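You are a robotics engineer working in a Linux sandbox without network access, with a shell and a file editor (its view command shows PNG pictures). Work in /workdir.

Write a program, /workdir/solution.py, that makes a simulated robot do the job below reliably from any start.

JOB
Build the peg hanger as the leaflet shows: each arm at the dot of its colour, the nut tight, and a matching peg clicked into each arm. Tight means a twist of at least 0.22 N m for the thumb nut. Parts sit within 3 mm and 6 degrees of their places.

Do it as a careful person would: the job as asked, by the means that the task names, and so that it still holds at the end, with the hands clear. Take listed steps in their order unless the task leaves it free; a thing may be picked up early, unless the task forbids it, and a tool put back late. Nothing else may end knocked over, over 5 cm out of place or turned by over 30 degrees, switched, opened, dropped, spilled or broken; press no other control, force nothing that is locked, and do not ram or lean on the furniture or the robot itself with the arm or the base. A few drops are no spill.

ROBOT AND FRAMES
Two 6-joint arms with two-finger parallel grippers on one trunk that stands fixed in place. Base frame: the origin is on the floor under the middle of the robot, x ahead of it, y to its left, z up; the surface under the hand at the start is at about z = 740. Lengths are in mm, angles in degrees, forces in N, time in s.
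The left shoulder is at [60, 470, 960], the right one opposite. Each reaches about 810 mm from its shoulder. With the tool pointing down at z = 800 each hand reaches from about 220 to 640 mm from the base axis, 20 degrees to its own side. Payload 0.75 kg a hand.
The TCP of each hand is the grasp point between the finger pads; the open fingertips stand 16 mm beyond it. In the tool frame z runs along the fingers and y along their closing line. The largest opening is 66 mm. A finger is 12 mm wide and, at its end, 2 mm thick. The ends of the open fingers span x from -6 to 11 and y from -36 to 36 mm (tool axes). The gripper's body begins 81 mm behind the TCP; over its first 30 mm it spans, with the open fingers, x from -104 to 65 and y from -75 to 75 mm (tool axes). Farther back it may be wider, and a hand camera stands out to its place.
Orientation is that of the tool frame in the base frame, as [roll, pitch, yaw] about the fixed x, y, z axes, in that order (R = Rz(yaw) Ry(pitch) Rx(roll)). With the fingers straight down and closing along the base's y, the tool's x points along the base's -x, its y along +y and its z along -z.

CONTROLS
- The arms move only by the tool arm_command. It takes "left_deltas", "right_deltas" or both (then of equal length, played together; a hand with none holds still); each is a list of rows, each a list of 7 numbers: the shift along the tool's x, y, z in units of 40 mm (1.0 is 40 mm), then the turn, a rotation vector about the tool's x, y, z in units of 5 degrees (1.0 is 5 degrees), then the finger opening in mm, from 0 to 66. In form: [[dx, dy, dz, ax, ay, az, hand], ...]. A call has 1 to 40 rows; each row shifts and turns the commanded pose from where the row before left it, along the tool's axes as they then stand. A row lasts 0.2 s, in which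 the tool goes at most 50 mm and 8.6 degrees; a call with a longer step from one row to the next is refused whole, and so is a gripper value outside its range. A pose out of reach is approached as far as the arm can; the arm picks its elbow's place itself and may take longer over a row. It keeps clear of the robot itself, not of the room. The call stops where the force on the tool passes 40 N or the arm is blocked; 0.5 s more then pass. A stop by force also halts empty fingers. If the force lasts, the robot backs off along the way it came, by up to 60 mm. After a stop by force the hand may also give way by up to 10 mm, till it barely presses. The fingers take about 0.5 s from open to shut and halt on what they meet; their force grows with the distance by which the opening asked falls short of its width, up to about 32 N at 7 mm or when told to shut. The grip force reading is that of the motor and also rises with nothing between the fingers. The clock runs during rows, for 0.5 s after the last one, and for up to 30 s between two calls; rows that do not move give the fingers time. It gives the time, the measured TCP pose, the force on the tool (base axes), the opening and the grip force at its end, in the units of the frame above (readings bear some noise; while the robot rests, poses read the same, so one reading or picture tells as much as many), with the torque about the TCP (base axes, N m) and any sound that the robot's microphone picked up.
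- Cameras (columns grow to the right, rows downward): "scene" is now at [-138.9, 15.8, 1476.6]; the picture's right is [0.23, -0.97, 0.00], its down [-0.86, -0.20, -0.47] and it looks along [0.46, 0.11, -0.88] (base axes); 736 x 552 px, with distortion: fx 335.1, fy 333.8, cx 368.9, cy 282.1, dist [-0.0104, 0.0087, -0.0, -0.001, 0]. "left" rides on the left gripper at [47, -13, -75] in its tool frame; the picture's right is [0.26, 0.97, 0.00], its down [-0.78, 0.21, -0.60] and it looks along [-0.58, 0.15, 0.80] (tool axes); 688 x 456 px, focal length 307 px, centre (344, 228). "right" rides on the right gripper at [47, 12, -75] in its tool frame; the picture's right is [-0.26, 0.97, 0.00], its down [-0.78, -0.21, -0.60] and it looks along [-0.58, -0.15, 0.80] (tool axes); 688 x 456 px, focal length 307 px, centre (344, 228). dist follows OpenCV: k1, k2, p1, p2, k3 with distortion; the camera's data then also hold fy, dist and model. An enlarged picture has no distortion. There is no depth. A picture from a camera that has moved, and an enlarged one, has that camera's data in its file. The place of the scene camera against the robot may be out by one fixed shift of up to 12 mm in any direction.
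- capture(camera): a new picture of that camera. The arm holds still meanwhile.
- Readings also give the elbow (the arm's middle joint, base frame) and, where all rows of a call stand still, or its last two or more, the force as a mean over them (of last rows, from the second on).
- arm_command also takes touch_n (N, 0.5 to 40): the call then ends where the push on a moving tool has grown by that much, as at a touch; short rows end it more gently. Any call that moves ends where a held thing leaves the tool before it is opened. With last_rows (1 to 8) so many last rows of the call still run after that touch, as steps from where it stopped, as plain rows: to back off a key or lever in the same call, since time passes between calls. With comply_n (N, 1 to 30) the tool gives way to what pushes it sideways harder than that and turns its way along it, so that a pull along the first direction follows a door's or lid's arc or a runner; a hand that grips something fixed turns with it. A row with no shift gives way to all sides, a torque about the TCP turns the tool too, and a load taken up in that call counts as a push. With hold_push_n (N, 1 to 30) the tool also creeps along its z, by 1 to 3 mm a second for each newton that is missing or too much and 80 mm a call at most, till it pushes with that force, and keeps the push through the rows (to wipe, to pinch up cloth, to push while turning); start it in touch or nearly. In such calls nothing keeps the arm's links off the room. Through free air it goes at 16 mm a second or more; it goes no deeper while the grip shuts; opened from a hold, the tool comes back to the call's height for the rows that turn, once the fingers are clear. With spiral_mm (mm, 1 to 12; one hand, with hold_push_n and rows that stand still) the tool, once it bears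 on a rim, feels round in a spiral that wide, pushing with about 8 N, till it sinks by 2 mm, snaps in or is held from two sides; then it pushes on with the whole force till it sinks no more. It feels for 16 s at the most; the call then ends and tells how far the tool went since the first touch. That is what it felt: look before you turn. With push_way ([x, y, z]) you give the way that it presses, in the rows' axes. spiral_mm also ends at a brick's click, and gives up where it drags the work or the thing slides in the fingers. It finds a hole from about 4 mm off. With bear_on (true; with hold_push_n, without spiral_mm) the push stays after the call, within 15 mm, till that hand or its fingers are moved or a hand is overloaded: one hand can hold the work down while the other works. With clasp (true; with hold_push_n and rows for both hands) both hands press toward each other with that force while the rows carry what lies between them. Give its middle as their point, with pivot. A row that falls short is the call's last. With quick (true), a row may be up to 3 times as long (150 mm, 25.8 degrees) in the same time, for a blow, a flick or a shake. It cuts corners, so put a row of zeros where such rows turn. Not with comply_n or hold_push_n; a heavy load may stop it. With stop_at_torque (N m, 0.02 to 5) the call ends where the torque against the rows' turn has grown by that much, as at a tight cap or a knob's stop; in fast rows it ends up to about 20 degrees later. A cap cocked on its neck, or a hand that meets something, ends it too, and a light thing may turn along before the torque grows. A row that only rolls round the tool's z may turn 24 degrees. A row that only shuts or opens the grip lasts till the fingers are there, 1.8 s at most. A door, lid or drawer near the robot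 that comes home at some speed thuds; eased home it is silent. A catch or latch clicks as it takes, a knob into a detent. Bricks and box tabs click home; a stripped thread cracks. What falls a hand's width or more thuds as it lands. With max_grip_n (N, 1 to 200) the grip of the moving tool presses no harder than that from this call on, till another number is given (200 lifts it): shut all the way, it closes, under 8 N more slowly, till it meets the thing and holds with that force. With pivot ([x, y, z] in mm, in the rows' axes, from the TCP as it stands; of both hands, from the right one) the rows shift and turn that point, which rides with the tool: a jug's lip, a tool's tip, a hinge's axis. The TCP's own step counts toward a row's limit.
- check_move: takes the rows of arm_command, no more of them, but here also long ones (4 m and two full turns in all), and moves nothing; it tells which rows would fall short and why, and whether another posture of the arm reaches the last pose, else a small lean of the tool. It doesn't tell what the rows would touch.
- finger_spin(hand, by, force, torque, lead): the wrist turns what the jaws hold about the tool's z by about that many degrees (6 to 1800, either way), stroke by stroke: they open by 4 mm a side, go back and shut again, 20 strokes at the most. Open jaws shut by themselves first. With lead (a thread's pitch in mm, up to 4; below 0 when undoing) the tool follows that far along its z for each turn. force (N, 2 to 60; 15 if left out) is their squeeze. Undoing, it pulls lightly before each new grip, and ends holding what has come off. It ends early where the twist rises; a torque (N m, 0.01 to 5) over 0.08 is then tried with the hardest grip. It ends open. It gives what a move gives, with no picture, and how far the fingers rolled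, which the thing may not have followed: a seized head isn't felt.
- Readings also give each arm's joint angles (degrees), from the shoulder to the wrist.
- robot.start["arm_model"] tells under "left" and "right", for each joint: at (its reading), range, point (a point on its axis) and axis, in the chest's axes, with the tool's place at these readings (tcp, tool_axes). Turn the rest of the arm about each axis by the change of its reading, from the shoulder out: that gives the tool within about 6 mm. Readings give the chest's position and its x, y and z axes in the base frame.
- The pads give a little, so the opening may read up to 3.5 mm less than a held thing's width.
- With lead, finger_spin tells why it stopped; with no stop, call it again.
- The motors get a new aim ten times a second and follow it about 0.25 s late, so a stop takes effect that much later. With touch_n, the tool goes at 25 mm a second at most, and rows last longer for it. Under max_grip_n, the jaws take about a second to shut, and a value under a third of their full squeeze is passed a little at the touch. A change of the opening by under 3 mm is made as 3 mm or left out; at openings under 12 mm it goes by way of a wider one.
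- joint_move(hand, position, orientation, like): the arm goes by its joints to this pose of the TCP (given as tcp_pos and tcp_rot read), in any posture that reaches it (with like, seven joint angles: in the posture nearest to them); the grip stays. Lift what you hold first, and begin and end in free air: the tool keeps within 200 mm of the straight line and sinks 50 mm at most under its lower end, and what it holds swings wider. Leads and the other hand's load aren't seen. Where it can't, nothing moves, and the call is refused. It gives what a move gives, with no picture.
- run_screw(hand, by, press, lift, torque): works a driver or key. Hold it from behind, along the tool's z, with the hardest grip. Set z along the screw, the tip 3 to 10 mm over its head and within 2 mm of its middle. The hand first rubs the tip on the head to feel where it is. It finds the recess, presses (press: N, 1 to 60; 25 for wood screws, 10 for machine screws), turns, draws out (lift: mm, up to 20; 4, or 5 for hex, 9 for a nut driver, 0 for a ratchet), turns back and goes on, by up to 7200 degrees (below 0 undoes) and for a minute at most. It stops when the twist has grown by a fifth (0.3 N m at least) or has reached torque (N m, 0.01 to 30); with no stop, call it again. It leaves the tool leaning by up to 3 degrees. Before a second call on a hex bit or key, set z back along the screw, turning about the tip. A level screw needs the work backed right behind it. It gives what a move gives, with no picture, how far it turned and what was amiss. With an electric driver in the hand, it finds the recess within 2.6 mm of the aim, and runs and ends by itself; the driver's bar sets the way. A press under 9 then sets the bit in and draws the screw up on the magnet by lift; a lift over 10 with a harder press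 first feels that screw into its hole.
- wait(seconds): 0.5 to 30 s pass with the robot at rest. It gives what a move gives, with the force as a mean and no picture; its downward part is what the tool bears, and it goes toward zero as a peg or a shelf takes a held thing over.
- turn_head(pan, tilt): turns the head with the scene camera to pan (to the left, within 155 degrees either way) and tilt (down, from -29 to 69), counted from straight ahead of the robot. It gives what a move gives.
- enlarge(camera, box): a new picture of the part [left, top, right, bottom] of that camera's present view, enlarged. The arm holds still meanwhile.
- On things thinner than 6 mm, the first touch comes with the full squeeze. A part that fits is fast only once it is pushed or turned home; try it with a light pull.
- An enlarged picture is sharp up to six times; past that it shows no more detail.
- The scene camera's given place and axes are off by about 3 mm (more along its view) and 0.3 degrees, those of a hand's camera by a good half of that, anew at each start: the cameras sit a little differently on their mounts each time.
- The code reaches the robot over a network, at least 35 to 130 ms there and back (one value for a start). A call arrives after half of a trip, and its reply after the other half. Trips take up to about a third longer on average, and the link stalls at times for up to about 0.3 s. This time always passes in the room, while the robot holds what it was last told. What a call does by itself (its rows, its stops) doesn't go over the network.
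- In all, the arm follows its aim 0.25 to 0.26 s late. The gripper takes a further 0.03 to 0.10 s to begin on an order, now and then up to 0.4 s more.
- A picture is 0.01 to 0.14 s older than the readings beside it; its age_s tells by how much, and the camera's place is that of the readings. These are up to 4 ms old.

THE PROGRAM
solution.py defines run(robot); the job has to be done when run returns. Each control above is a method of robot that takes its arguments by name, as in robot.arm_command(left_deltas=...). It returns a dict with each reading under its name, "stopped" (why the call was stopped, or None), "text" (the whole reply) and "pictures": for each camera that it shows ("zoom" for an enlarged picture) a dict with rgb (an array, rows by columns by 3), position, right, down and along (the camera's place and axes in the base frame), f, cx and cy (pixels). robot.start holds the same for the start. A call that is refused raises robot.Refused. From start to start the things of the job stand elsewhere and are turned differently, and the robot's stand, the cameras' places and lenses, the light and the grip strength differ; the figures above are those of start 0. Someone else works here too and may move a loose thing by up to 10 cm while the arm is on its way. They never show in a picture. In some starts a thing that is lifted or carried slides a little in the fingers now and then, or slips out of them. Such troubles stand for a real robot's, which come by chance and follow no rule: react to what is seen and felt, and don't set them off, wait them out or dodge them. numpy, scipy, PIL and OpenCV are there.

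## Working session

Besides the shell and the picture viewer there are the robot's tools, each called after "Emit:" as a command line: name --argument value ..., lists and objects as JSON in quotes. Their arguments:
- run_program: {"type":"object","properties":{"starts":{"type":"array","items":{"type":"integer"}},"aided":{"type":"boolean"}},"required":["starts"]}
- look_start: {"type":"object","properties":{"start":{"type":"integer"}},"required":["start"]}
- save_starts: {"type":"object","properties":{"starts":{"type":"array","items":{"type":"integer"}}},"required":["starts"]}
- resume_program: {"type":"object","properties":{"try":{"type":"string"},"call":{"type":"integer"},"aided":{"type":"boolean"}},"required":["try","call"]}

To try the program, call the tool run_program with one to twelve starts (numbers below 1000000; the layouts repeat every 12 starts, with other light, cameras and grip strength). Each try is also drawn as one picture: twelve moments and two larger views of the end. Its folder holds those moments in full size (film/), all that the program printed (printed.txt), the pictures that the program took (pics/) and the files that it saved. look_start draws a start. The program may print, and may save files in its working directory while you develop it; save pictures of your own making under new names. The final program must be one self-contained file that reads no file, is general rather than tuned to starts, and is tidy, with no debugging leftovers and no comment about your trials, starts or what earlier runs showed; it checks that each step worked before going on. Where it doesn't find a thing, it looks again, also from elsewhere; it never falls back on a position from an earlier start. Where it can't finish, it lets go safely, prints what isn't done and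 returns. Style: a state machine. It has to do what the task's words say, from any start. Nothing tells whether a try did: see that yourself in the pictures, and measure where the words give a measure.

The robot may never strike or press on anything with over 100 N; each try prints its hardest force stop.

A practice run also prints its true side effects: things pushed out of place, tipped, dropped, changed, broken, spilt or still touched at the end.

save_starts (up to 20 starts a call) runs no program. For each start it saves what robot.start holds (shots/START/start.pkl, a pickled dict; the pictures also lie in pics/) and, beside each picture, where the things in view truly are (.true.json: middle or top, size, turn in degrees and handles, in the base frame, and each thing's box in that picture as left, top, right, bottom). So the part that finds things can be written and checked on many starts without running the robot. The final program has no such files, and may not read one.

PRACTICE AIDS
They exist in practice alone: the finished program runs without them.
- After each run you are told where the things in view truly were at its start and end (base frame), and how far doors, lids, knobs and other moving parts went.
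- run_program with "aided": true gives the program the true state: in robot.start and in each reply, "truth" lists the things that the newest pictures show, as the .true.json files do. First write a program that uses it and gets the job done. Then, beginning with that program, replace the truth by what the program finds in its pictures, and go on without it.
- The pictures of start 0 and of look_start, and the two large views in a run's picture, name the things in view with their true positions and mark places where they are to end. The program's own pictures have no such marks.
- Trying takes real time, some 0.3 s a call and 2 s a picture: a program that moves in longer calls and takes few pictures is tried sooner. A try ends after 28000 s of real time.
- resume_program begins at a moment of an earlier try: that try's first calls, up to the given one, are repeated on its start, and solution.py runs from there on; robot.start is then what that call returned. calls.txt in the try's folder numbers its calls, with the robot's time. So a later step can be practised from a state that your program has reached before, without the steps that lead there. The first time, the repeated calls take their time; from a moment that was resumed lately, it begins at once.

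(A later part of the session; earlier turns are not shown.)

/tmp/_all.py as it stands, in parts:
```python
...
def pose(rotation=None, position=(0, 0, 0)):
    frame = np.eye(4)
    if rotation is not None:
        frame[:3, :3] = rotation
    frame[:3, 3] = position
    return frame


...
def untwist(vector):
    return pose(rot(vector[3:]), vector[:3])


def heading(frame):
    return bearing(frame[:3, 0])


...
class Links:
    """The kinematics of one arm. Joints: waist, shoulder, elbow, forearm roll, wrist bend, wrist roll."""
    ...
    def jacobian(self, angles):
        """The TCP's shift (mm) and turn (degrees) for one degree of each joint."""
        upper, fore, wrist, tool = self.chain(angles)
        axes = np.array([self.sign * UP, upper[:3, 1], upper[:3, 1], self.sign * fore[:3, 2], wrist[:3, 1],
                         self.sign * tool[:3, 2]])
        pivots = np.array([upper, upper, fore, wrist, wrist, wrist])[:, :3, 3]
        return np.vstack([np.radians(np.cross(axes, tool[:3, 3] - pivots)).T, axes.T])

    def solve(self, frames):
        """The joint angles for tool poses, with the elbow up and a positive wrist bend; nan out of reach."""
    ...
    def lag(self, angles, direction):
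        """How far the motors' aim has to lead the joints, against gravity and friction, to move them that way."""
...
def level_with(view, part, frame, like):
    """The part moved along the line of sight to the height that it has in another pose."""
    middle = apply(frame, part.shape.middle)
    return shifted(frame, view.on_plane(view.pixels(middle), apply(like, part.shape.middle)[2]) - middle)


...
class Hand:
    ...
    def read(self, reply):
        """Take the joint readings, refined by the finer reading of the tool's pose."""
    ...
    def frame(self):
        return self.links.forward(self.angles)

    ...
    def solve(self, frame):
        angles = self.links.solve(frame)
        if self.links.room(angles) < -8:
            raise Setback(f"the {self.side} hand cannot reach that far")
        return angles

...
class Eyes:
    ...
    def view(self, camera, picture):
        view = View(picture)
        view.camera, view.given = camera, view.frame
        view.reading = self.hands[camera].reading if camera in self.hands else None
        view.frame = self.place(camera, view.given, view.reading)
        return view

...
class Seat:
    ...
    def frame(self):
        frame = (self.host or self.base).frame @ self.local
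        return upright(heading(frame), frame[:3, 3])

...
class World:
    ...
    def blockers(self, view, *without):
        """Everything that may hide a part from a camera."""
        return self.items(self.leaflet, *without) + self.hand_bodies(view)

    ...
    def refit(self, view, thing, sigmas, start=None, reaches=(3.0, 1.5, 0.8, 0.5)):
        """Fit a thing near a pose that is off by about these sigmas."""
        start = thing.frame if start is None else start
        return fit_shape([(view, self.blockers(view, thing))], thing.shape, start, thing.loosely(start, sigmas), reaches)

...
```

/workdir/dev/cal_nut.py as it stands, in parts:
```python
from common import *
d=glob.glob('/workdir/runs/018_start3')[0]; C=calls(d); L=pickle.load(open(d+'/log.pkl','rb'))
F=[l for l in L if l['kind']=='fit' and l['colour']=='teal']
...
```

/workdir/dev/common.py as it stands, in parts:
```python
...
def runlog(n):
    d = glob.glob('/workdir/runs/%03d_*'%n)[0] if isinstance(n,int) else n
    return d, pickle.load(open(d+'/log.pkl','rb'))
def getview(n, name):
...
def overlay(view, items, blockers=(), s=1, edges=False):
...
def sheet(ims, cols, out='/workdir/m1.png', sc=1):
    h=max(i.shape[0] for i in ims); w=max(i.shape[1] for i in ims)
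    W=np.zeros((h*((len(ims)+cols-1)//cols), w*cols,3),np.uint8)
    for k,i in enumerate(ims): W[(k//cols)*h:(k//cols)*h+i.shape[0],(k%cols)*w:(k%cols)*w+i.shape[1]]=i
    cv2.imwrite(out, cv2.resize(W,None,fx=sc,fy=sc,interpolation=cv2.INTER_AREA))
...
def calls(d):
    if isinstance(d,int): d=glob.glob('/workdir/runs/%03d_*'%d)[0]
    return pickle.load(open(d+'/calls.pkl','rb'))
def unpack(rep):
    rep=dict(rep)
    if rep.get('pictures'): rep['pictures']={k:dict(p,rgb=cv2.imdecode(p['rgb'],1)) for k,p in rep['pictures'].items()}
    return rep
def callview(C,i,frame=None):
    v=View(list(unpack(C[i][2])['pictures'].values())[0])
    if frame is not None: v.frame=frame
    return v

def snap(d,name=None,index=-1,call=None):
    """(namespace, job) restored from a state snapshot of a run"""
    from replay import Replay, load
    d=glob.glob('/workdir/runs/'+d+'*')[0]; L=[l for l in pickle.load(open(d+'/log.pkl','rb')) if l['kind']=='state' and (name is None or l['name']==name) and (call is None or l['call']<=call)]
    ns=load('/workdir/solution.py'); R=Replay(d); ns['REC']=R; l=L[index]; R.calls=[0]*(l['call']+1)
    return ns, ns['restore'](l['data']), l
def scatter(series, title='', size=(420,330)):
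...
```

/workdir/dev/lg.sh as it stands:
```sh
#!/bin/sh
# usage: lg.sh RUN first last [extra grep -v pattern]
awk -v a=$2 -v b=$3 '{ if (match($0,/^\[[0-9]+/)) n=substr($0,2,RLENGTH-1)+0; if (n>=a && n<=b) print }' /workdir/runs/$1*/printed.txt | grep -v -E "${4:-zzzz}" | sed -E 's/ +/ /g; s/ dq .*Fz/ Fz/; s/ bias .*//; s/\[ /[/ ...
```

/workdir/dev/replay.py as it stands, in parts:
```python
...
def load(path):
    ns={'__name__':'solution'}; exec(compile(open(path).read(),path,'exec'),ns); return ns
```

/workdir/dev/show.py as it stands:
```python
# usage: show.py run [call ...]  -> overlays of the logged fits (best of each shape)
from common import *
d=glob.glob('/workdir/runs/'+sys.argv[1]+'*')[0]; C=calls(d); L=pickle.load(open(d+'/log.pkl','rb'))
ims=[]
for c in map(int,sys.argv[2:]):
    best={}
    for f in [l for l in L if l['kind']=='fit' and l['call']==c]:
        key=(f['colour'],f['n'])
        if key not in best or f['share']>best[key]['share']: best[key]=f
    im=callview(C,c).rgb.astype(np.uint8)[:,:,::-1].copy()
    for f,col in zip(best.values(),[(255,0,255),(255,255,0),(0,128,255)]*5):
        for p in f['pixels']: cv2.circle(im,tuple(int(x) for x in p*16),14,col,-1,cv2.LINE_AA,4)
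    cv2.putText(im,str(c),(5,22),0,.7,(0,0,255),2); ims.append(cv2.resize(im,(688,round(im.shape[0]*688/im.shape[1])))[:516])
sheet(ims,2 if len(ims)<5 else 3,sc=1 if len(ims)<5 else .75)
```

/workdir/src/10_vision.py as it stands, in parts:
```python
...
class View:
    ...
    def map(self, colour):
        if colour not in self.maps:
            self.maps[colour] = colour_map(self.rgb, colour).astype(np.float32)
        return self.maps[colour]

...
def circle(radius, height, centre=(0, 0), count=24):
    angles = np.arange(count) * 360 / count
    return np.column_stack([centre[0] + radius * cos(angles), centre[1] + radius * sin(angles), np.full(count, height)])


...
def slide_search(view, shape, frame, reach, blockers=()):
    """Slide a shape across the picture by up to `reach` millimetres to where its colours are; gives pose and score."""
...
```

Emit:
resume_program --try "029_start0" --call 481

```text
start 0: the program ran to its end; ended at 1049 s after 274 calls; force stops 0; side effects: none; picture: runs/030_start0/film.png
truly, at the start (base frame, mm): hanger arm middle [618.0, 296.0, 749.0], turned 5.0 degrees; hanger arm middle [444.0, 181.0, 749.0], turned 179.0 degrees; hanger arm middle [438.0, 443.0, 749.0], turned 150.0 degrees; hanger arm middle [603.0, 351.0, 749.0], turned -8.0 degrees; hanger arm middle [482.0, 236.0, 749.0], turned 18.0 degrees; hanger arm middle [600.0, 480.0, 749.0], turned 94.0 degrees; hanger arm middle [655.0, 192.0, 749.0], turned -72.0 degrees; hanger arm middle [460.0, 314.0, 749.0], turned -4.0 degrees; clamping disc middle [316.0, -251.0, 744.0], turned -135.0 degrees; swivel peg middle [579.0, -193.0, 785.0], turned -82.0 degrees; swivel peg middle [641.0, -233.0, 785.0], turned -82.0 degrees; swivel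 peg middle [566.0, -98.0, 785.0], turned -82.0 degrees; swivel peg middle [628.0, -138.0, 785.0], turned -82.0 degrees; swivel peg middle [622.0, -90.0, 785.0], turned -82.0 degrees; swivel peg middle [573.0, -145.0, 785.0], turned -82.0 degrees; swivel peg middle [635.0, -186.0, 785.0], turned -82.0 degrees
truly, at the end (base frame, mm): hanger arm middle [520.0, -26.0, 828.0], turned -89.0 degrees; hanger arm middle [468.0, 103.0, 828.0], turned 131.0 degrees; hanger arm middle [444.0, 51.0, 828.0], turned 176.0 degrees; hanger arm middle [466.0, -4.0, 828.0], turned -135.0 degrees; hanger arm middle [521.0, 124.0, 828.0], turned 88.0 degrees; hanger arm middle [570.0, -6.0, 828.0], turned -49.0 degrees; hanger arm middle [594.0, 48.0, 828.0], turned -1.0 degrees; hanger arm middle [573.0, 101.0, 828.0], turned 43.0 degrees; clamping disc middle [519.0, 48.0, 837.0], turned -43.0 degrees; swivel peg middle [520.0, -67.0, 863.0], turned -87.0 degrees; swivel peg middle [597.0, -37.0, 863.0], turned -45.0 degrees; swivel peg middle [403.0, 54.0, 863.0], turned 177.0 degrees; swivel peg middle [604.0, 129.0, 863.0], turned 12.0 degrees; swivel peg middle [523.0, 165.0, 863.0], turned 86.0 degrees; swivel peg middle [571.0, -149.0, 785.0], turned -82.0 degrees; swivel peg middle [635.0, 47.0, 863.0], turned 28.0 degrees
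   fit s+l+r blue 132 0.75 83 [ 1.08  0.86  0.74  0.73 -5.21  0.6 ]
[258 1035s 1140r]    fit s+l+r blue 132 0.77 86 [-0.19  0.87  4.53  0.77 -5.22  0.6 ]
[258 1035s 1141r]    fit s+l+r blue 132 0.77 86 [-3.18  0.96  1.19  0.97  2.75  0.64]
[258 1035s 1141r]    located tip [-1.25 -0.4   2.31] turn [ -27.51   -1.06 -176.21]
[259 1037s 1154r]    press 5 [-2.38 -1.71  1.59  0.03 -0.44  0.01] dQ [ -0.1   11.7  -26.05   2.51  31.76  -1.7 ] B [ 0.04 -0.26  0.58  0.   -0.58  0.31] [-5.9 -6.1  4.8] 10.8  
[260 1037s 1155r]    fit s blue 128 0.96 94 [ 2.61 -0.42  0.01  0.    0.01  0.4 ]
[261 1037s 1157r]    fit l blue 128 0.71 63 [ 1.32  2.99 -1.35 -0.03 -0.   -0.  ]
[262 1037s 1159r]    fit r blue 128 0.89 21 [-2.08  1.29 -2.29  0.01  0.03  0.04]
[262 1037s 1159r]    fit s+l blue 132 0.95 79 [ 0.12 -0.38  0.84 -0.06 -1.65  0.43]
[262 1037s 1159r]    located tip [-0.08 -0.26  2.44] turn [  -3.11    0.55 -179.73]
[263 1039s 1167r]    press 5 [-0.92 -0.3   2.21  0.32 -0.21 -0.26] dQ [-0.22  1.37 -2.72  0.67  2.9  -0.18] B [ 0.04 -0.02  0.11  0.02 -0.12  0.13] [-5.7 -7.2  4.1] 10.8  
[264 1039s 1169r]    fit s blue 128 0.97 99 [-0.03 -0.05  0.    0.    0.    0.08]
[265 1039s 1171r]    fit l blue 128 0.86 76 [ 1.7   3.43 -1.46 -0.03  0.01 -0.03]
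[266 1039s 1172r]    fit r blue 128 0.85 46 [-0.22  0.09  1.06 -0.11  0.01  0.05]
[266 1039s 1172r]    fit s+l+r blue 132 0.71 105 [ 0.78 -0.17 -1.23 -0.28 -0.99 -0.26]
[266 1039s 1172r]    located tip [-0.04 -0.3   0.98] turn [  2.15  -0.31 179.58]
[267 1040s 1181r]    press 0 [ 0.17  0.07 -0.21  0.01  0.08  0.12] dQ [-0.05  0.09 -0.13  0.11  0.08 -0.2 ] B [ 0.07 -0.04  0.16 -0.05 -0.16  0.24] [ 2.2  3.1 -0.4] 10.8  
[267 1040s 1181r] == let_go
[268 1042s 1189r]    fingers 24.1 23.7 [ 0.09  0.37  0.11  0.09 -0.08  0.01]  0.02
[269 1046s 1196r]    follow 16 [-0.76 -0.16 -2.98 -0.47  0.6   0.13] bias [-0.2  -0.2   0.03  0.76  0.15 -0.48]
[270 1047s 1197r] == check
[271 1047s 1199r]    realigned [0.49 1.91 1.32 1.94 2.63 0.77 0.55 0.  ]
[272 1047s 1202r]    fit s blue 128 0.97 124 [-0.02  0.11 -0.    0.01 -0.   -0.06]
[273 1047s 1203r]    fit l blue 128 0.66 66 [ 0.72  0.27 -0.17 -0.01 -0.11  0.09]
[274 1047s 1204r]    fit r blue 128 0.59 69 [ 0.01  0.49  0.59 -0.06 -0.02  0.08]
[274 1047s 1204r]    fit s+l+r blue 132 0.93 270 [-0.02  0.07  2.06 -0.48 -1.5  -2.25]
[274 1047s 1204r]    inspected True blue peg gap 2.07 off 0.22 turn [  2.32  -0.75 177.14]
Setback: the blue peg is not home
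[274 1047s 1204r] == recover
real time 1155
```

```bash
cd /workdir; sh dev/lg.sh 030 0 900 "follow|fit |nudge|fingers|== (insert|click|let_go|check|choose|square)" | sed -E 's/ dQ .* B \[[^]]*\]//' | head -150
```

```text
[0 0s 50r] == take red peg -90 R(0,20 az7 t29 b68) R(0,20 az0 t29 b48)
[10 778s 87r] located tip [1.36 1.16 26.16] turn [-0.65 0.18 -178.47]
[15 781s 108r] located tip [-1.56 0.34 16.91] turn [-0.45 0.55 -179.43]
[21 788s 140r] press 3 [-1.75 -1.28 5.23 -0.41 0.15 0.09] [13.1 14.7 9.2] 13.8 
[22 789s 146r] press 7 [-3.16 -1.62 4.56 -0.05 0.06 -0.11] [13.7 15.6 13.3] 13.8 
[23 790s 152r] press 11 [-5.72 -1.7 2.76 0.13 0.27 -0.11] [13.6 16.6 13.1] 13.8 
[24 791s 159r] press 15 [-8.05 -1.52 0.48 0.43 -0.02 -0.09] [10.9 12.8 15.9] 13.8 snap 
[25 792s 166r] press 5 [-9.06 -0.92 0.31 0.09 -0.24 0.19] [11.8 13. 8.9] 13.8 
[28 792s 171r] located tip [0.46 0.34 -3.41] turn [-1.54 2.84 -175.21]
[29 794s 179r] press 5 [-4.04 0.34 -3.39 0.08 -0.04 0.51] [-4.2 -5.1 4.8] 13.8 
[32 794s 185r] located tip [0.81 0.52 -3.76] turn [-0.5 0.61 -175.93]
[33 795s 191r] press 0 [0.03 0.29 0.07 -0.1 -0.03 -0.24] [10.8 11.5 0.2] 13.8 
[37 802s 207r] realigned [0.27 15.89 0.5 0.11 0.48 0.28 0.31 0. ]
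[40 802s 212r] inspected True red peg gap -0.04 off 0.2 turn [0.3 0.21 -177.32]
[40 802s 213r] == take red peg 88 R(0,41 az7 t38 b37) R(0,41 az59 t38 b73) L(0,20 az-120 t69 b63) L(0,20 az-2 t69 b97)
[49 815s 232r] == hand_over
[62 839s 299r] located tip [0.96 -0.01 22.81] turn [0.5 -0.39 -179.49]
[67 841s 316r] located tip [-0.37 1.06 13.47] turn [-0.2 -0.05 179.27]
[73 847s 348r] press 3 [0.96 0.09 5.03 0.14 -0.05 -0.7 ] [-1.6 1.6 6.3] 13.8 
[74 848s 354r] press 7 [0.91 0.36 4.06 -0.04 0.31 0.05] [0. -2.1 10.8] 13.8 
[75 849s 360r] press 11 [1.02 0.34 3.65 -0.46 0.38 0.12] [2. -0.7 13.3] 13.8 
[76 850s 367r] press 15 [-0.25 0.62 0.86 -0.21 0.86 0. ] [0.9 1.7 15.3] 13.8 
[77 851s 373r] press 19 [-0.06 0.56 -0.83 -0.58 0.8 0.08] [3.4 -0.3 22.5] 13.8 snap 
[78 853s 381r] press 5 [0.51 -0.16 -0.72 0.08 -0.47 -0.33] [-1.7 4.4 12.6] 13.8 
[81 853s 388r] located tip [-0.12 -0.31 -0.03] turn [-0.3 1.18 176.37]
[82 854s 396r] press 0 [-0.15 -0.57 2.08 0.15 -0.62 0.22] [-0.9 3.3 1.4] 13.8 
[86 862s 414r] realigned [0.01 0.32 1.41 0.04 0.04 0.05 0.04 0. ]
[89 862s 419r] inspected True red peg gap -0.18 off 0.21 turn [1.09 0.09 177.74]
[89 862s 419r] == take green peg 179 R(0,32 az98 t54 b35) R(0,32 az0 t54 b45)
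[102 881s 464r] located tip [1.18 0.46 25.37] turn [-0.59 0.42 179.14]
[107 884s 482r] located tip [-0.06 -0.02 12.68] turn [0.02 -0.1 178.84]
[112 889s 508r] press 3 [0.27 2.62 5.88 0.15 -0.5 0.33] [-0.8 -1.5 6.2] 10.8 
[113 890s 516r] press 7 [0.2 2.98 4.95 0. 0.26 -0.07] [-2.4 -9. 11.3] 10.8 
[114 891s 523r] press 11 [0.29 3.42 4.46 0.13 0.38 0.02] [1.3 5.4 14.1] 10.8 
[115 892s 530r] press 15 [0.66 3.59 3.48 0.46 0.29 -0.1 ] [2.6 8.5 17. ] 10.8 
[116 893s 536r] press 19 [-0.16 2.78 -0.51 -0.03 0.4 -0.13] [-0.1 -9.3 16.7] 10.8 snap 
[117 894s 542r] press 5 [-0.24 3.62 -0.75 0.02 -0.08 -0.13] [1.5 1.6 7.7] 10.8 
[120 894s 549r] located tip [-1.11 -2.56 0.79] turn [-3.38 0.5 -174.38]
[121 896s 557r] press 5 [0.52 3. 0.82 -0.36 -0.69 0.77] [-3.9 -16.5 6.3] 10.8 
[124 896s 564r] located tip [0.68 -3.26 0.96] turn [-0.91 -0.88 177.9 ]
[125 898s 573r] press 0 [0.78 1.74 4.42 0.53 0.12 -0.52] [-5.4 -15.4 -1.4] 10.8 
[129 905s 590r] realigned [0.14 0.5 0.56 4.37 0.16 0.2 1.17 0. ]
[132 905s 596r] inspected True green peg gap 0.37 off 0.73 turn [2.54 -1.22 178.37]
[132 905s 596r] == take yellow peg -45 R(0,41 az7 t38 b64) R(0,41 az44 t38 b32)
[145 922s 634r] located tip [3.61 -2.11 28.58] turn [-2.51 0.49 178.67]
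[150 924s 652r] located tip [-0.13 -0.64 12.81] turn [0.7 -0.36 -179.57]
[156 930s 685r] press 3 [0.33 0.35 6.83 -0.32 0.12 0.15] [-0.5 -0.5 4.5] 13.8 
[157 931s 692r] press 7 [-1.06 -0.92 3.87 -0.24 0.03 0.32] [15.5 10.9 12.1] 13.8 
[158 932s 700r] press 11 [-2.85 -3.56 2.53 -0.27 0.17 0.1 ] [14.4 9.8 15.8] 13.8 
[159 933s 709r] press 15 [-5.49 -6.13 -0.9 -0.36 0.15 0.18] [6.7 5.9 17.2] 13.8 snap 
[160 934s 716r] press 5 [-6.6 -7.22 -1.3 0.12 -0.03 -0.15] [17.1 12.2 9.5] 13.8 
[163 934s 721r] located tip [0.11 0.62 -0.25] turn [-2.09 9.71 -177.33]
[164 936s 728r] press 5 [-1.74 -2.35 -0.2 0.17 0.03 0.02] [-13.6 -10.9 4. ] 13.8 
[167 936s 734r] located tip [-0.2 0.12 -0.44] turn [-1.1 0.22 -178.54]
[168 938s 744r] press 0 [0.67 0.68 -0.72 0.26 -0.24 -0.05] [16.7 14.1 2.5] 13.8 
[172 944s 764r] realigned [0.52 0.63 0.44 0.13 1.4 0.63 0.28 0. ]
[175 944s 770r] inspected True yellow peg gap 0.06 off 0.49 turn [0.08 0.38 -177.46]
[175 944s 771r] == take blue peg 42 R(0,41 az7 t29 b74) R(0,41 az59 t29 b63) L(0,20 az-120 t76 b65) L(0,20 az-77 t75 b60)
Setback: the blue peg is not where it was
[177 951s 779r] == recover
[179 956s 787r] == survey
[181 956s 790r] == take blue peg 42 R(0,41 az7 t38 b49) R(0,41 az59 t38 b73) L(0,20 az-120 t69 b63) L(0,20 az-77 t69 b59)
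[188 965s 808r] == hand_over
[204 988s 874r] located tip [0.53 -1.71 25.33] turn [-0.96 1.22 151.28]
[209 990s 894r] located tip [-0.4 -0.08 13.9 ] turn [1.44 0.22 149.52]
[215 996s 930r] press 3 [1.3 -1.26 5.17 -0.69 0.14 0.37] [12.9 -4.8 6.3] 13.8 
[216 998s 937r] press 7 [1.45 -1.11 3.97 -0.17 -0.1 0.3 ] [10.3 -3.5 10.8] 13.8 
[217 998s 943r] press 11 [0.99 -0.62 2.3 0.5 -0.28 0.15] [2.5 -1.9 11.8] 13.8 
[218 1000s 952r] press 15 [0.53 0.04 0.05 0.73 0.04 0.18] [-3.5 0.2 17.4] 13.8 snap 
[219 1001s 960r] press 5 [0.35 -0.03 0.23 -0.01 -0.08 -0.05] [3.2 -1.3 7.9] 13.8 
[222 1001s 967r] located tip [-0.21 -0.06 0.03] turn [-0.04 0.22 149.26]
[223 1002s 976r] press 0 [-1.25 0.69 0.14 -0.19 0.19 -0.32] [-3.8 0.4 0.1] 13.8 
[227 1008s 991r] realigned [0.15 0.47 0.14 0.48 0.32 1.2 0.04 0. ]
[230 1008s 996r] inspected True blue peg gap 0.26 off 0.06 turn [-0.06 -0.05 148.12]
[230 1008s 996r] == take blue peg -135 R(0,32 az98 t29 b43) R(0,32 az44 t29 b71)
[240 1022s 1033r] located tip [1.76 2.05 26.76] turn [-0.43 0.14 -178.87]
[245 1024s 1054r] located tip [-0.34 0.1 14.66] turn [-0.44 -0.43 179.86]
[250 1029s 1090r] press 3 [0.12 0.47 4.89 -0.43 0.01 0.2 ] [6.8 8.4 10.9] 10.8 
[251 1030s 1100r] press 7 [-0.02 0.28 4.85 -0.22 0.17 -0.18] [5.7 7.2 12.2] 10.8 
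[252 1032s 1109r] press 11 [-1.16 -0.97 3.75 -0.18 0.18 -0.1 ] [3.9 4.7 14.6] 10.8 
[253 1032s 1119r] press 15 [-4.59 -4.48 0.99 -0.5 0.54 0.04] [7.6 10.5 19.2] 10.8 
[254 1034s 1127r] press 19 [-7.35 -7.88 -1.19 -0.09 0.07 0.11] [10.7 12.5 23.7] 10.8 
[255 1035s 1134r] press 5 [-8.16 -8.31 -1.45 0.42 -0.33 -0.01] [9.3 10.9 11.9] 10.8 
[258 1035s 1141r] located tip [-1.25 -0.4 2.31] turn [-27.51 -1.06 -176.21]
[259 1037s 1154r] press 5 [-2.38 -1.71 1.59 0.03 -0.44 0.01] [-5.9 -6.1 4.8] 10.8 
[262 1037s 1159r] located tip [-0.08 -0.26 2.44] turn [-3.11 0.55 -179.73]
[263 1039s 1167r] press 5 [-0.92 -0.3 2.21 0.32 -0.21 -0.26] [-5.7 -7.2 4.1] 10.8 
[266 1039s 1172r] located tip [-0.04 -0.3 0.98] turn [2.15 -0.31 179.58]
[267 1040s 1181r] press 0 [0.17 0.07 -0.21 0.01 0.08 0.12] [2.2 3.1 -0.4] 10.8 
[271 1047s 1199r] realigned [0.49 1.91 1.32 1.94 2.63 0.77 0.55 0. ]
[274 1047s 1204r] inspected True blue peg gap 2.07 off 0.22 turn [2.32 -0.75 177.14]
Setback: the blue peg is not home
[274 1047s 1204r] == recover
real time 1155
```

```bash
cd /workdir/dev && cat > w4.py <<'EOF'
from common import *
import re
d=glob.glob('/workdir/runs/030*')[0]; C=calls(d)
P=[(int(m.group(1)),int(m.group(2))) for m in re.finditer(r'\[(\d+) \S+ \S+\]\s+press (\d+)',open(d+'/printed.txt').read())]
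aim={}; rec={}
for i,(n,kw,r) in enumerate(C):
    for side in ('left','right'):
        Lk=Links(side)
        if n=='joint_move' and kw['hand']==side: aim[side]=pose(Rotation.from_euler('xyz',kw['orientation'],degrees=True).as_matrix(),kw['position'])
        elif n=='arm_command' and side+'_deltas' in kw and side in aim:
            for row in kw[side+'_deltas']: aim[side]=aim[side]@untwist(np.r_[np.array(row[:3])*40,np.array(row[3:6])*5])
            q=np.delete(r[side+'_joint angles'],2); J=Lk.jacobian(q); J[:3]=np.degrees(J[:3])/1000
            rec[i]=(q,Lk.solve(aim[side])-q-Lk.lag(q,0),-J.T@np.r_[r[side+'_ft_force'],r[side+'_moment']])
E=[];T=[]
for i,f in P:
    if i in rec:
        q,e,t=rec[i]; 
        if f>0: E.append(e);T.append(t)
        if i>140 and f>0: print(i,f,'dq',q-rec[i-1][0] if i-1 in rec else '','e',e,'tau',t)
E=np.array(E);T=np.array(T)
for j in range(6): print(j+1,np.polyfit(E[:,j],T[:,j],1)*[57.3,1], 1/np.polyfit(T[:,j],E[:,j],1)[0]*57.3)
sheet([scatter([(E[:,j],T[:,j])],'j%d'%(j+1)) for j in range(6)],3,out='/workdir/m2.png')
EOF
python3 w4.py; python3 show.py 030 16 26 27 28 30 38 >/dev/null
```

```text
156 3 dq [ 0.1 -0.1  0.3 -0.3  0.1  0.1] e [ 0.04  1.64  0.44  0.09  0.25 -0.11] tau [ 0.09  3.32  1.99 -0.14  0.67 -0.04]
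157 7 dq [-0.1 -0.6  1.8  0.6 -1.2 -0.9] e [ 0.01  2.19  0.58 -0.2   0.88  0.23] tau [ 0.79  9.72  8.88 -0.21  4.53  0.04]
158 11 dq [-0.1 -0.8  1.8  0.1 -0.8  0. ] e [ 0.1   2.94  0.98 -0.21  0.86  0.11] tau [ 0.94 12.1  10.14 -0.25  4.67  0.01]
159 15 dq [ 0.  -0.9  2.4  0.3 -1.4 -0.6] e [-0.02  3.31  1.39 -0.17  1.26  0.17] tau [-0.21 12.97  9.54 -0.54  3.96 -0.01]
160 5 dq [-0.1 -0.9  2.   0.4 -1.6 -0.1] e [ 0.01  1.55  1.16  0.27  0.06 -0.27] tau [ 0.79  8.07  8.54 -0.23  4.52 -0.  ]
164 5 dq  e [ 0.12  2.91 -1.3   0.03  1.29  0.  ] tau [ 0.06  1.85 -1.29 -0.06 -2.21 -0.05]
215 3 dq [ 0.2 -0.2  1.3  1.5 -1.1 -1. ] e [ 0.13  1.15  0.35 -1.15 -0.17  0.63] tau [ 1.46  5.23  5.45 -2.09  1.15  0.08]
216 7 dq [ 0.1 -0.3  0.3 -0.1 -0.7 -0.2] e [ 0.15  2.12  0.42 -1.78 -0.29  0.69] tau [ 1.29  7.7   6.32 -2.5   0.41  0.02]
217 11 dq [ 0.1  0.   0.1 -0.7 -0.3  0.1] e [ 0.01  2.9   0.27 -1.96 -0.16  0.82] tau [-0.35  7.64  4.87 -2.18 -0.89 -0.04]
218 15 dq [ 0.   0.1  0.  -0.3  0.   0.3] e [-0.11  3.6   0.57 -1.91 -0.13  0.28] tau [-1.   10.53  5.33 -2.47 -1.96 -0.04]
219 5 dq [-0.2  0.3  0.   0.8  0.6 -0.8] e [-0.08  2.28  0.08 -0.49  0.46  0.11] tau [ 0.6   5.3   3.63 -1.42  0.15  0.05]
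250 3 dq [ 0.  -0.2  0.9 -0.1 -1.4  0.1] e [0.06 1.09 0.98 0.11 0.32 0.39] tau [-0.19  6.87  7.01  0.26  2.69 -0.  ]
251 7 dq [-0.1 -0.1  0.2  0.3 -0.1  0. ] e [0.06 1.76 1.45 0.2  0.18 0.07] tau [-0.25  7.98  7.49  0.22  3.01 -0.03]
252 11 dq [ 0.  -0.2  0.6  0.1 -0.5 -0.1] e [ 0.03  2.32  1.46  0.25  0.75 -0.03] tau [-0.13  9.38  7.72  0.29  2.95  0.  ]
253 15 dq [ 0.  -0.4  1.1  0.2 -0.2 -0.3] e [0.03 2.91 1.46 0.06 0.7  0.26] tau [-0.62 11.93 10.89  0.27  4.02 -0.02]
254 19 dq [ 0.  -0.9  2.3 -0.4 -2.   0.3] e [0.1  3.4  1.73 0.1  1.38 0.42] tau [-0.07 14.72 13.68  0.42  5.08 -0.05]
255 5 dq [ 0.  -0.5  1.1 -0.3 -1.3  0.5] e [ 0.11  1.54  1.2  -0.02  0.33  0.28] tau [-0.05  7.64  8.56  0.24  3.4  -0.04]
259 5 dq  e [-0.04  2.67 -0.81  0.31  1.39  0.06] tau [-0.29  2.6  -0.14 -0.04 -0.98  0.02]
263 5 dq  e [ 0.02  2.18  0.06  0.12  0.82 -0.01] tau [ 0.25  2.15 -0.52  0.15 -1.18  0.  ]
1 [105.8    0.26] 6080.472147243858
2 [132.58   1.85] 535.3742653279492
3 [254.55   3.1 ] 333.3128191685223
4 [76.67 -0.03] 85.66232542184127
5 [76.26  0.51] 1011.3754425898211
6 [ 1.32 -0.  ] 37.46306226268446Traceback (most recent call last):
  File "/workdir/dev/show.py", line 10, in <module>
    im=callview(C,c).rgb.astype(np.uint8)[:,:,::-1].copy()
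       ~~~~~~~~^^^^^
  File "/workdir/dev/common.py", line 85, in callview
    v=View(list(unpack(C[i][2])['pictures'].values())[0])
           ~~~~~~~~~~~~~~~~~~~~~~~~~~~~~~~~~~~~~~~~~~^^^
IndexError: list index out of range
```

View /workdir/m2.png

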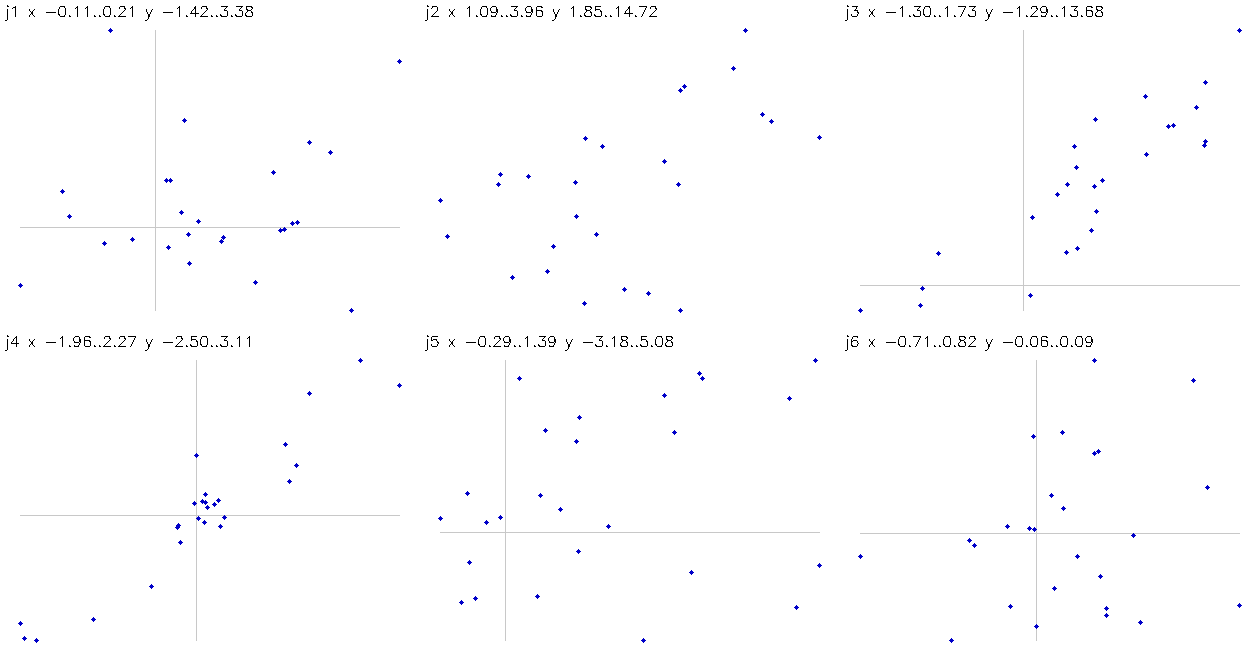

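```bash
cd /workdir/dev && sh lg.sh 030 175 178; sh lg.sh 030 25 33 "nudge|press"; python3 show.py 030 177 26 27 28 272 273
```

```text
[175 944s 770r] fit r yellow 128 0.9 62 [-1.84 3.99 -1.84 -0.04 0.03 -0.01]
[175 944s 770r] fit s+l+r yellow 132 0.79 204 [-0.46 -0.09 0.06 -0.25 0.06 1.87]
[175 944s 770r] inspected True yellow peg gap 0.06 off 0.49 turn [0.08 0.38 -177.46]
[175 944s 770r] == choose
[175 944s 771r] == take blue peg 42 R(0,41 az7 t29 b74) R(0,41 az59 t29 b63) L(0,20 az-120 t76 b65) L(0,20 az-77 t75 b60)
[176 951s 778r] follow 14 [-3.02 -2.07 -1.1 -0.08 0.23 0.04]
[177 951s 779r] fit r blue 132 0.12 13 [3.68 -1.74 -0.22 -0.16 0.39 -19.04]
Setback: the blue peg is not where it was
[177 951s 779r] == recover
[178 955s 786r] follow 15 [-1.32 -0.69 -2.36 -0.63 0.4 -0.06]
[26 792s 167r] fit s red 128 0.99 93 [1.46 -0. 0.01 0.02 -0.04 -4.77]
[27 792s 169r] fit l red 128 0.93 71 [1.31 0.33 -0.34 0.05 -0.01 0. ]
[28 792s 171r] fit r red 128 0.97 101 [-0.57 0.85 -0.57 0.03 0. 0.03]
[28 792s 171r] fit s+l+r red 132 0.67 73 [-0.75 -1.44 -3.75 -1.65 -0.83 -0.29]
[28 792s 171r] located tip [0.46 0.34 -3.41] turn [-1.54 2.84 -175.21]
[30 794s 181r] fit s red 128 0.97 91 [-0.31 0.98 -0.01 0.02 -0.03 -3.56]
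[31 794s 183r] fit l red 128 0.92 70 [0.97 0.12 0.43 0.03 -0.03 0.07]
[32 794s 184r] fit r red 128 1.0 126 [-0.94 1.02 -0.13 0.02 -0.04 0.06]
[32 794s 185r] fit s+l+r red 132 0.63 66 [-0.35 0.25 -0.38 -0.37 -0.23 -0.1 ]
[32 794s 185r] located tip [0.81 0.52 -3.76] turn [-0.5 0.61 -175.93]
[33 795s 191r] == let_go
```

View /workdir/m1.png

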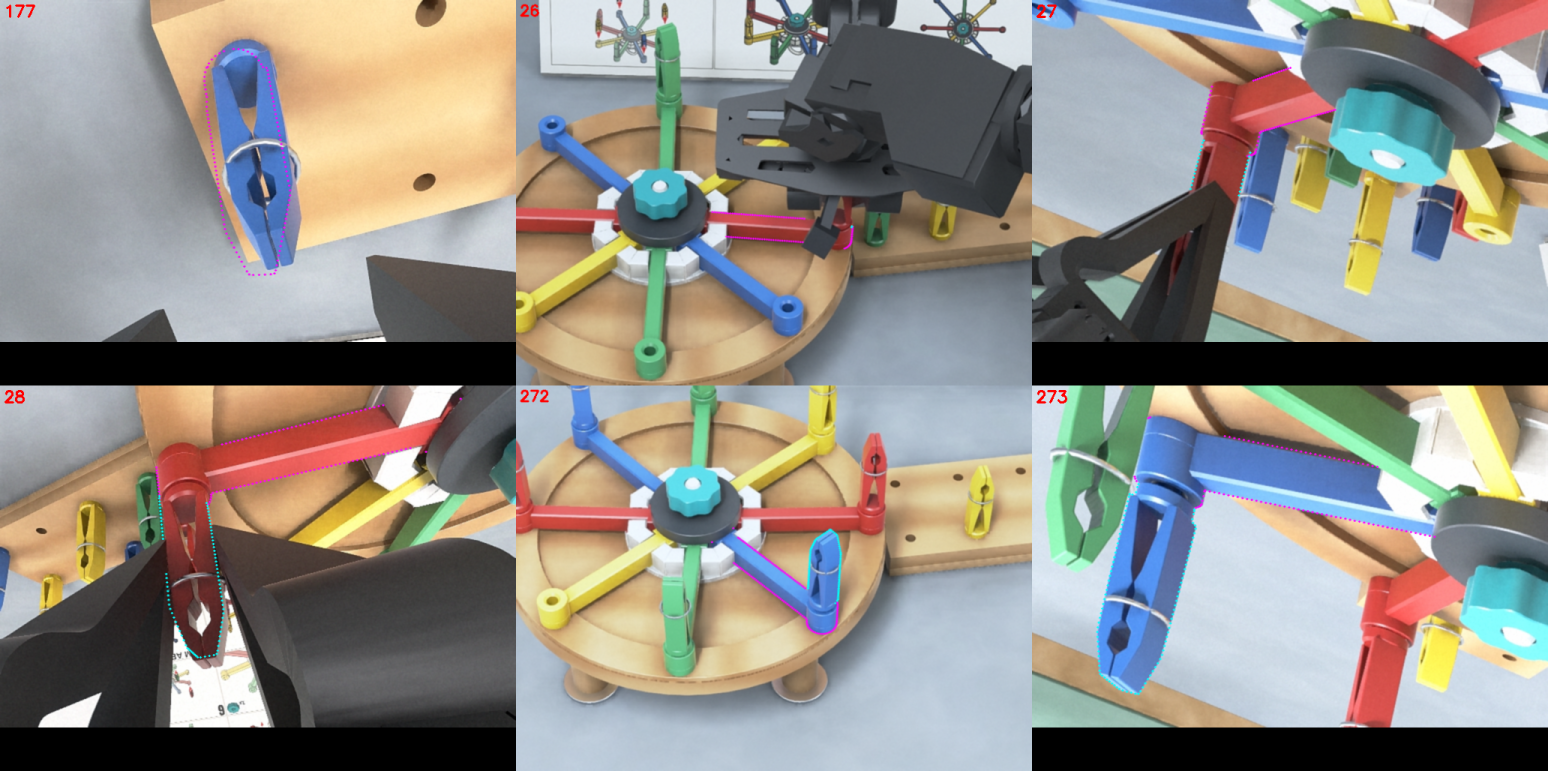

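```bash
cd /workdir/dev && cat > w5.py <<'EOF'
from common import *
ns,job,l=snap('030','take',call=175); C=calls(30); W=job.world
H=job.hands['right']; H.read(unpack(C[176][2]))
v=job.eyes.view('right',unpack(C[177][2])['pictures']['zoom']); part=job.part
print(part.frame[:3,3], heading(part.frame))
start,sc=slide_search(v,part.shape,part.frame,14,W.blockers(v,part)); print(start[:3,3],sc)
s2=level_with(v,part,start,part.frame); print(s2[:3,3])
ims=[overlay(v,[part.item]),overlay(v,[(part.shape,s2)])]
for reaches in ((3,1.5,.8,.5),(5,3,1.5,.8,.5)):
  f=W.refit(v,part,(6,6,1,.6,.6,6),s2,reaches); print(f.share)
ims.append(cv2.cvtColor((v.map('blue')*255).astype(np.uint8),cv2.COLOR_GRAY2BGR))
ns,job,l=snap('030','check',call=270); W=job.world
v=job.eyes.view('scene',unpack(C[271][2])['pictures']['zoom'])
arm=[s for s in W.seats if s.kind is ns['Arm']][7].part
f=W.refit(v,arm,W.PLAY); print(f.share,f.count)
ims.append(overlay(v,[arm.item],W.blockers(v,arm))); ims.append(cv2.cvtColor((v.map('yellow')*255).astype(np.uint8),cv2.COLOR_GRAY2BGR))
sheet(ims,3,sc=.7)
EOF
python3 w5.py
```

```text
[ 591.84 -237.88  760.  ] 98.0
[ 592.36 -244.97  760.4 ] 0.007512466949261091
[ 592.69 -244.98  760.  ]
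[175 0s 0r]    fit r blue 132 0.12 13 [  3.68  -1.74  -0.22  -0.16   0.39 -19.04]
0.11683742491749458
[175 0s 0r]    fit r blue 132 0.53 62 [  6.71   0.59   1.05   0.84   0.98 -76.91]
0.5273406611189586
[270 0s 0r]    fit s yellow 128 0.54 82 [-0.56  1.04  0.   -0.    0.   -0.16]
0.5447111510314585 82
```

View /workdir/m1.png

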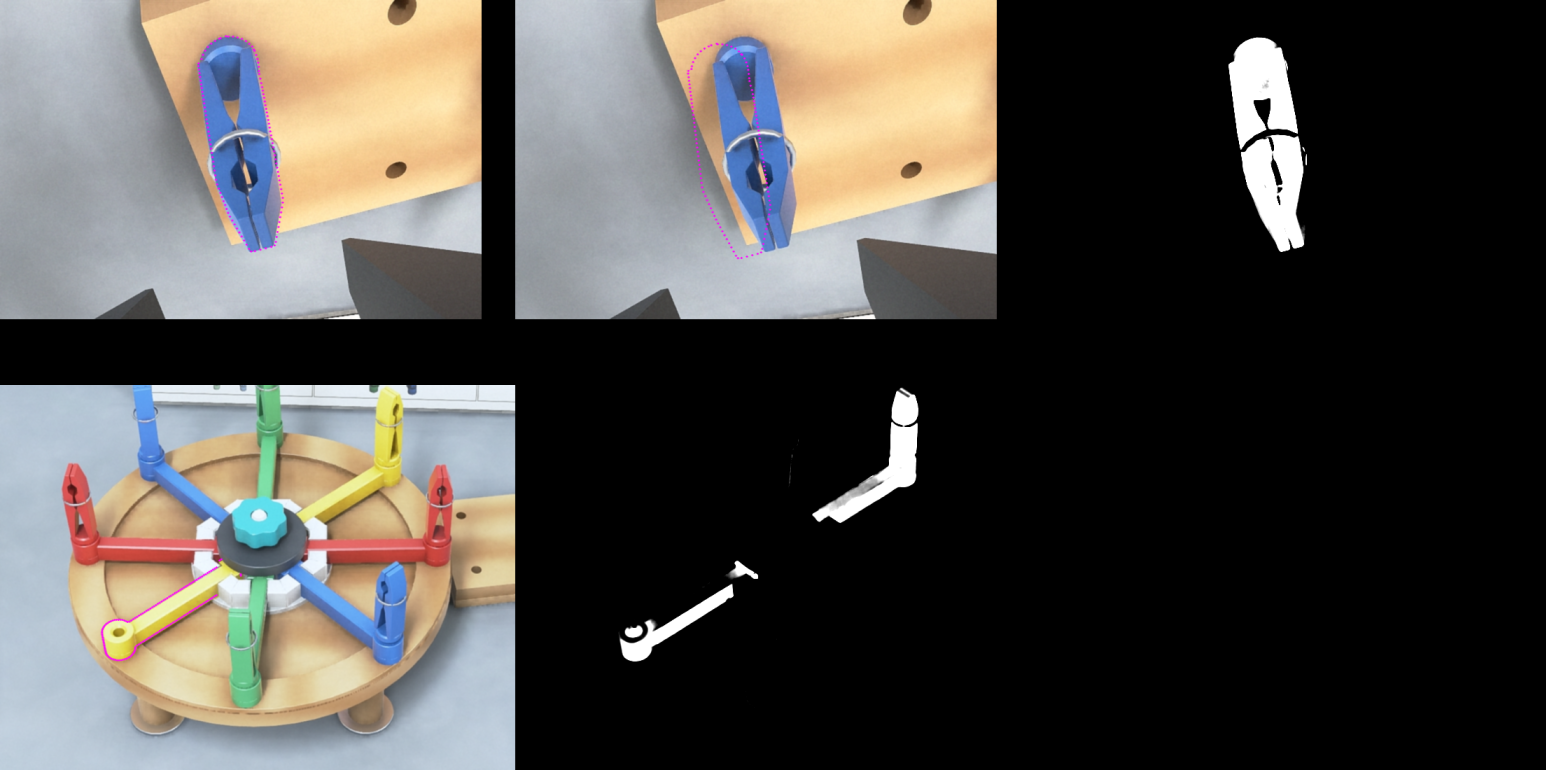

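```bash
cd /workdir/dev && cat > w6.py <<'EOF'
from common import *
# hue/saturation of bright yellowish pixels over many recorded pictures, split by whether they lie on a fitted yellow part
import random
Y=[];O=[]
for run in ('030','029','026','023','019','018_start3','016'):
    d=glob.glob('/workdir/runs/'+run+'*')[0]; C=calls(d); L=pickle.load(open(d+'/log.pkl','rb'))
    for i,c in enumerate(C):
        if c[0]=='enlarge' and random.random()<.5:
            v=callview(C,i); h=cv2.cvtColor(v.rgb,cv2.COLOR_RGB2HSV)[::3,::3].reshape(-1,3)
            h=h[(h[:,0]>25)&(h[:,0]<75)&(h[:,1]>.1)&(h[:,2]>120)]; O.append(h)
O=np.vstack(O); print(len(O))
ims=[]
for lo,hi in ((120,200),(200,245),(245,256)):
    s=O[(O[:,2]>=lo)&(O[:,2]<hi)]
    H=np.histogram2d(s[:,1],s[:,0],bins=(80,100),range=((.1,.9),(25,75)))[0]
    im=cv2.resize(cv2.applyColorMap((np.log1p(H)/np.log1p(H.max())*255).astype(np.uint8),cv2.COLORMAP_INFERNO)[::-1],(500,480),interpolation=cv2.INTER_NEAREST)
    for hu in range(30,75,5): cv2.putText(im,str(hu),((hu-25)*10-8,475),0,.4,(255,255,255))
    for sa in np.arange(.2,.9,.1): cv2.putText(im,'%.1f'%sa,(0,int(480-(sa-.1)*600)+4),0,.4,(255,255,255))
    for hu in np.arange(39,72,.3): cv2.circle(im,(int((hu-25)*10),int(480-(.345*60/min(hu,60)-.1)*600)),1,(0,255,0))
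    ims.append(im)
sheet(ims,3)
C=calls(30); v=callview(C,271); h=cv2.cvtColor(v.rgb,cv2.COLOR_RGB2HSV)
print([ (v.rgb[y,240].round(),h[y,240].round(2)) for y in range(285,320,4)])
EOF
python3 w6.py
```

```text
1212467
[(array([219., 190., 143.], dtype=float32), array([ 37.51,   0.35, 218.55], dtype=float32)), (array([217., 189., 141.], dtype=float32), array([ 37.91,   0.35, 217.36], dtype=float32)), (array([220., 194., 146.], dtype=float32), array([ 38.91,   0.33, 219.89], dtype=float32)), (array([221., 197., 149.], dtype=float32), array([ 40.1 ,   0.32, 221.05], dtype=float32)), (array([222., 200., 153.], dtype=float32), array([ 41.42,   0.31, 221.74], dtype=float32)), (array([233., 225., 163.], dtype=float32), array([ 53.66,   0.3 , 232.62], dtype=float32)), (array([239., 244., 177.], dtype=float32), array([ 64.32,   0.27, 243.88], dtype=float32)), (array([240., 244., 179.], dtype=float32), array([ 63.84,   0.27, 243.93], dtype=float32)), (array([239., 244., 179.], dtype=float32), array([ 64.62,   0.27, 244.3 ], dtype=float32))]
```

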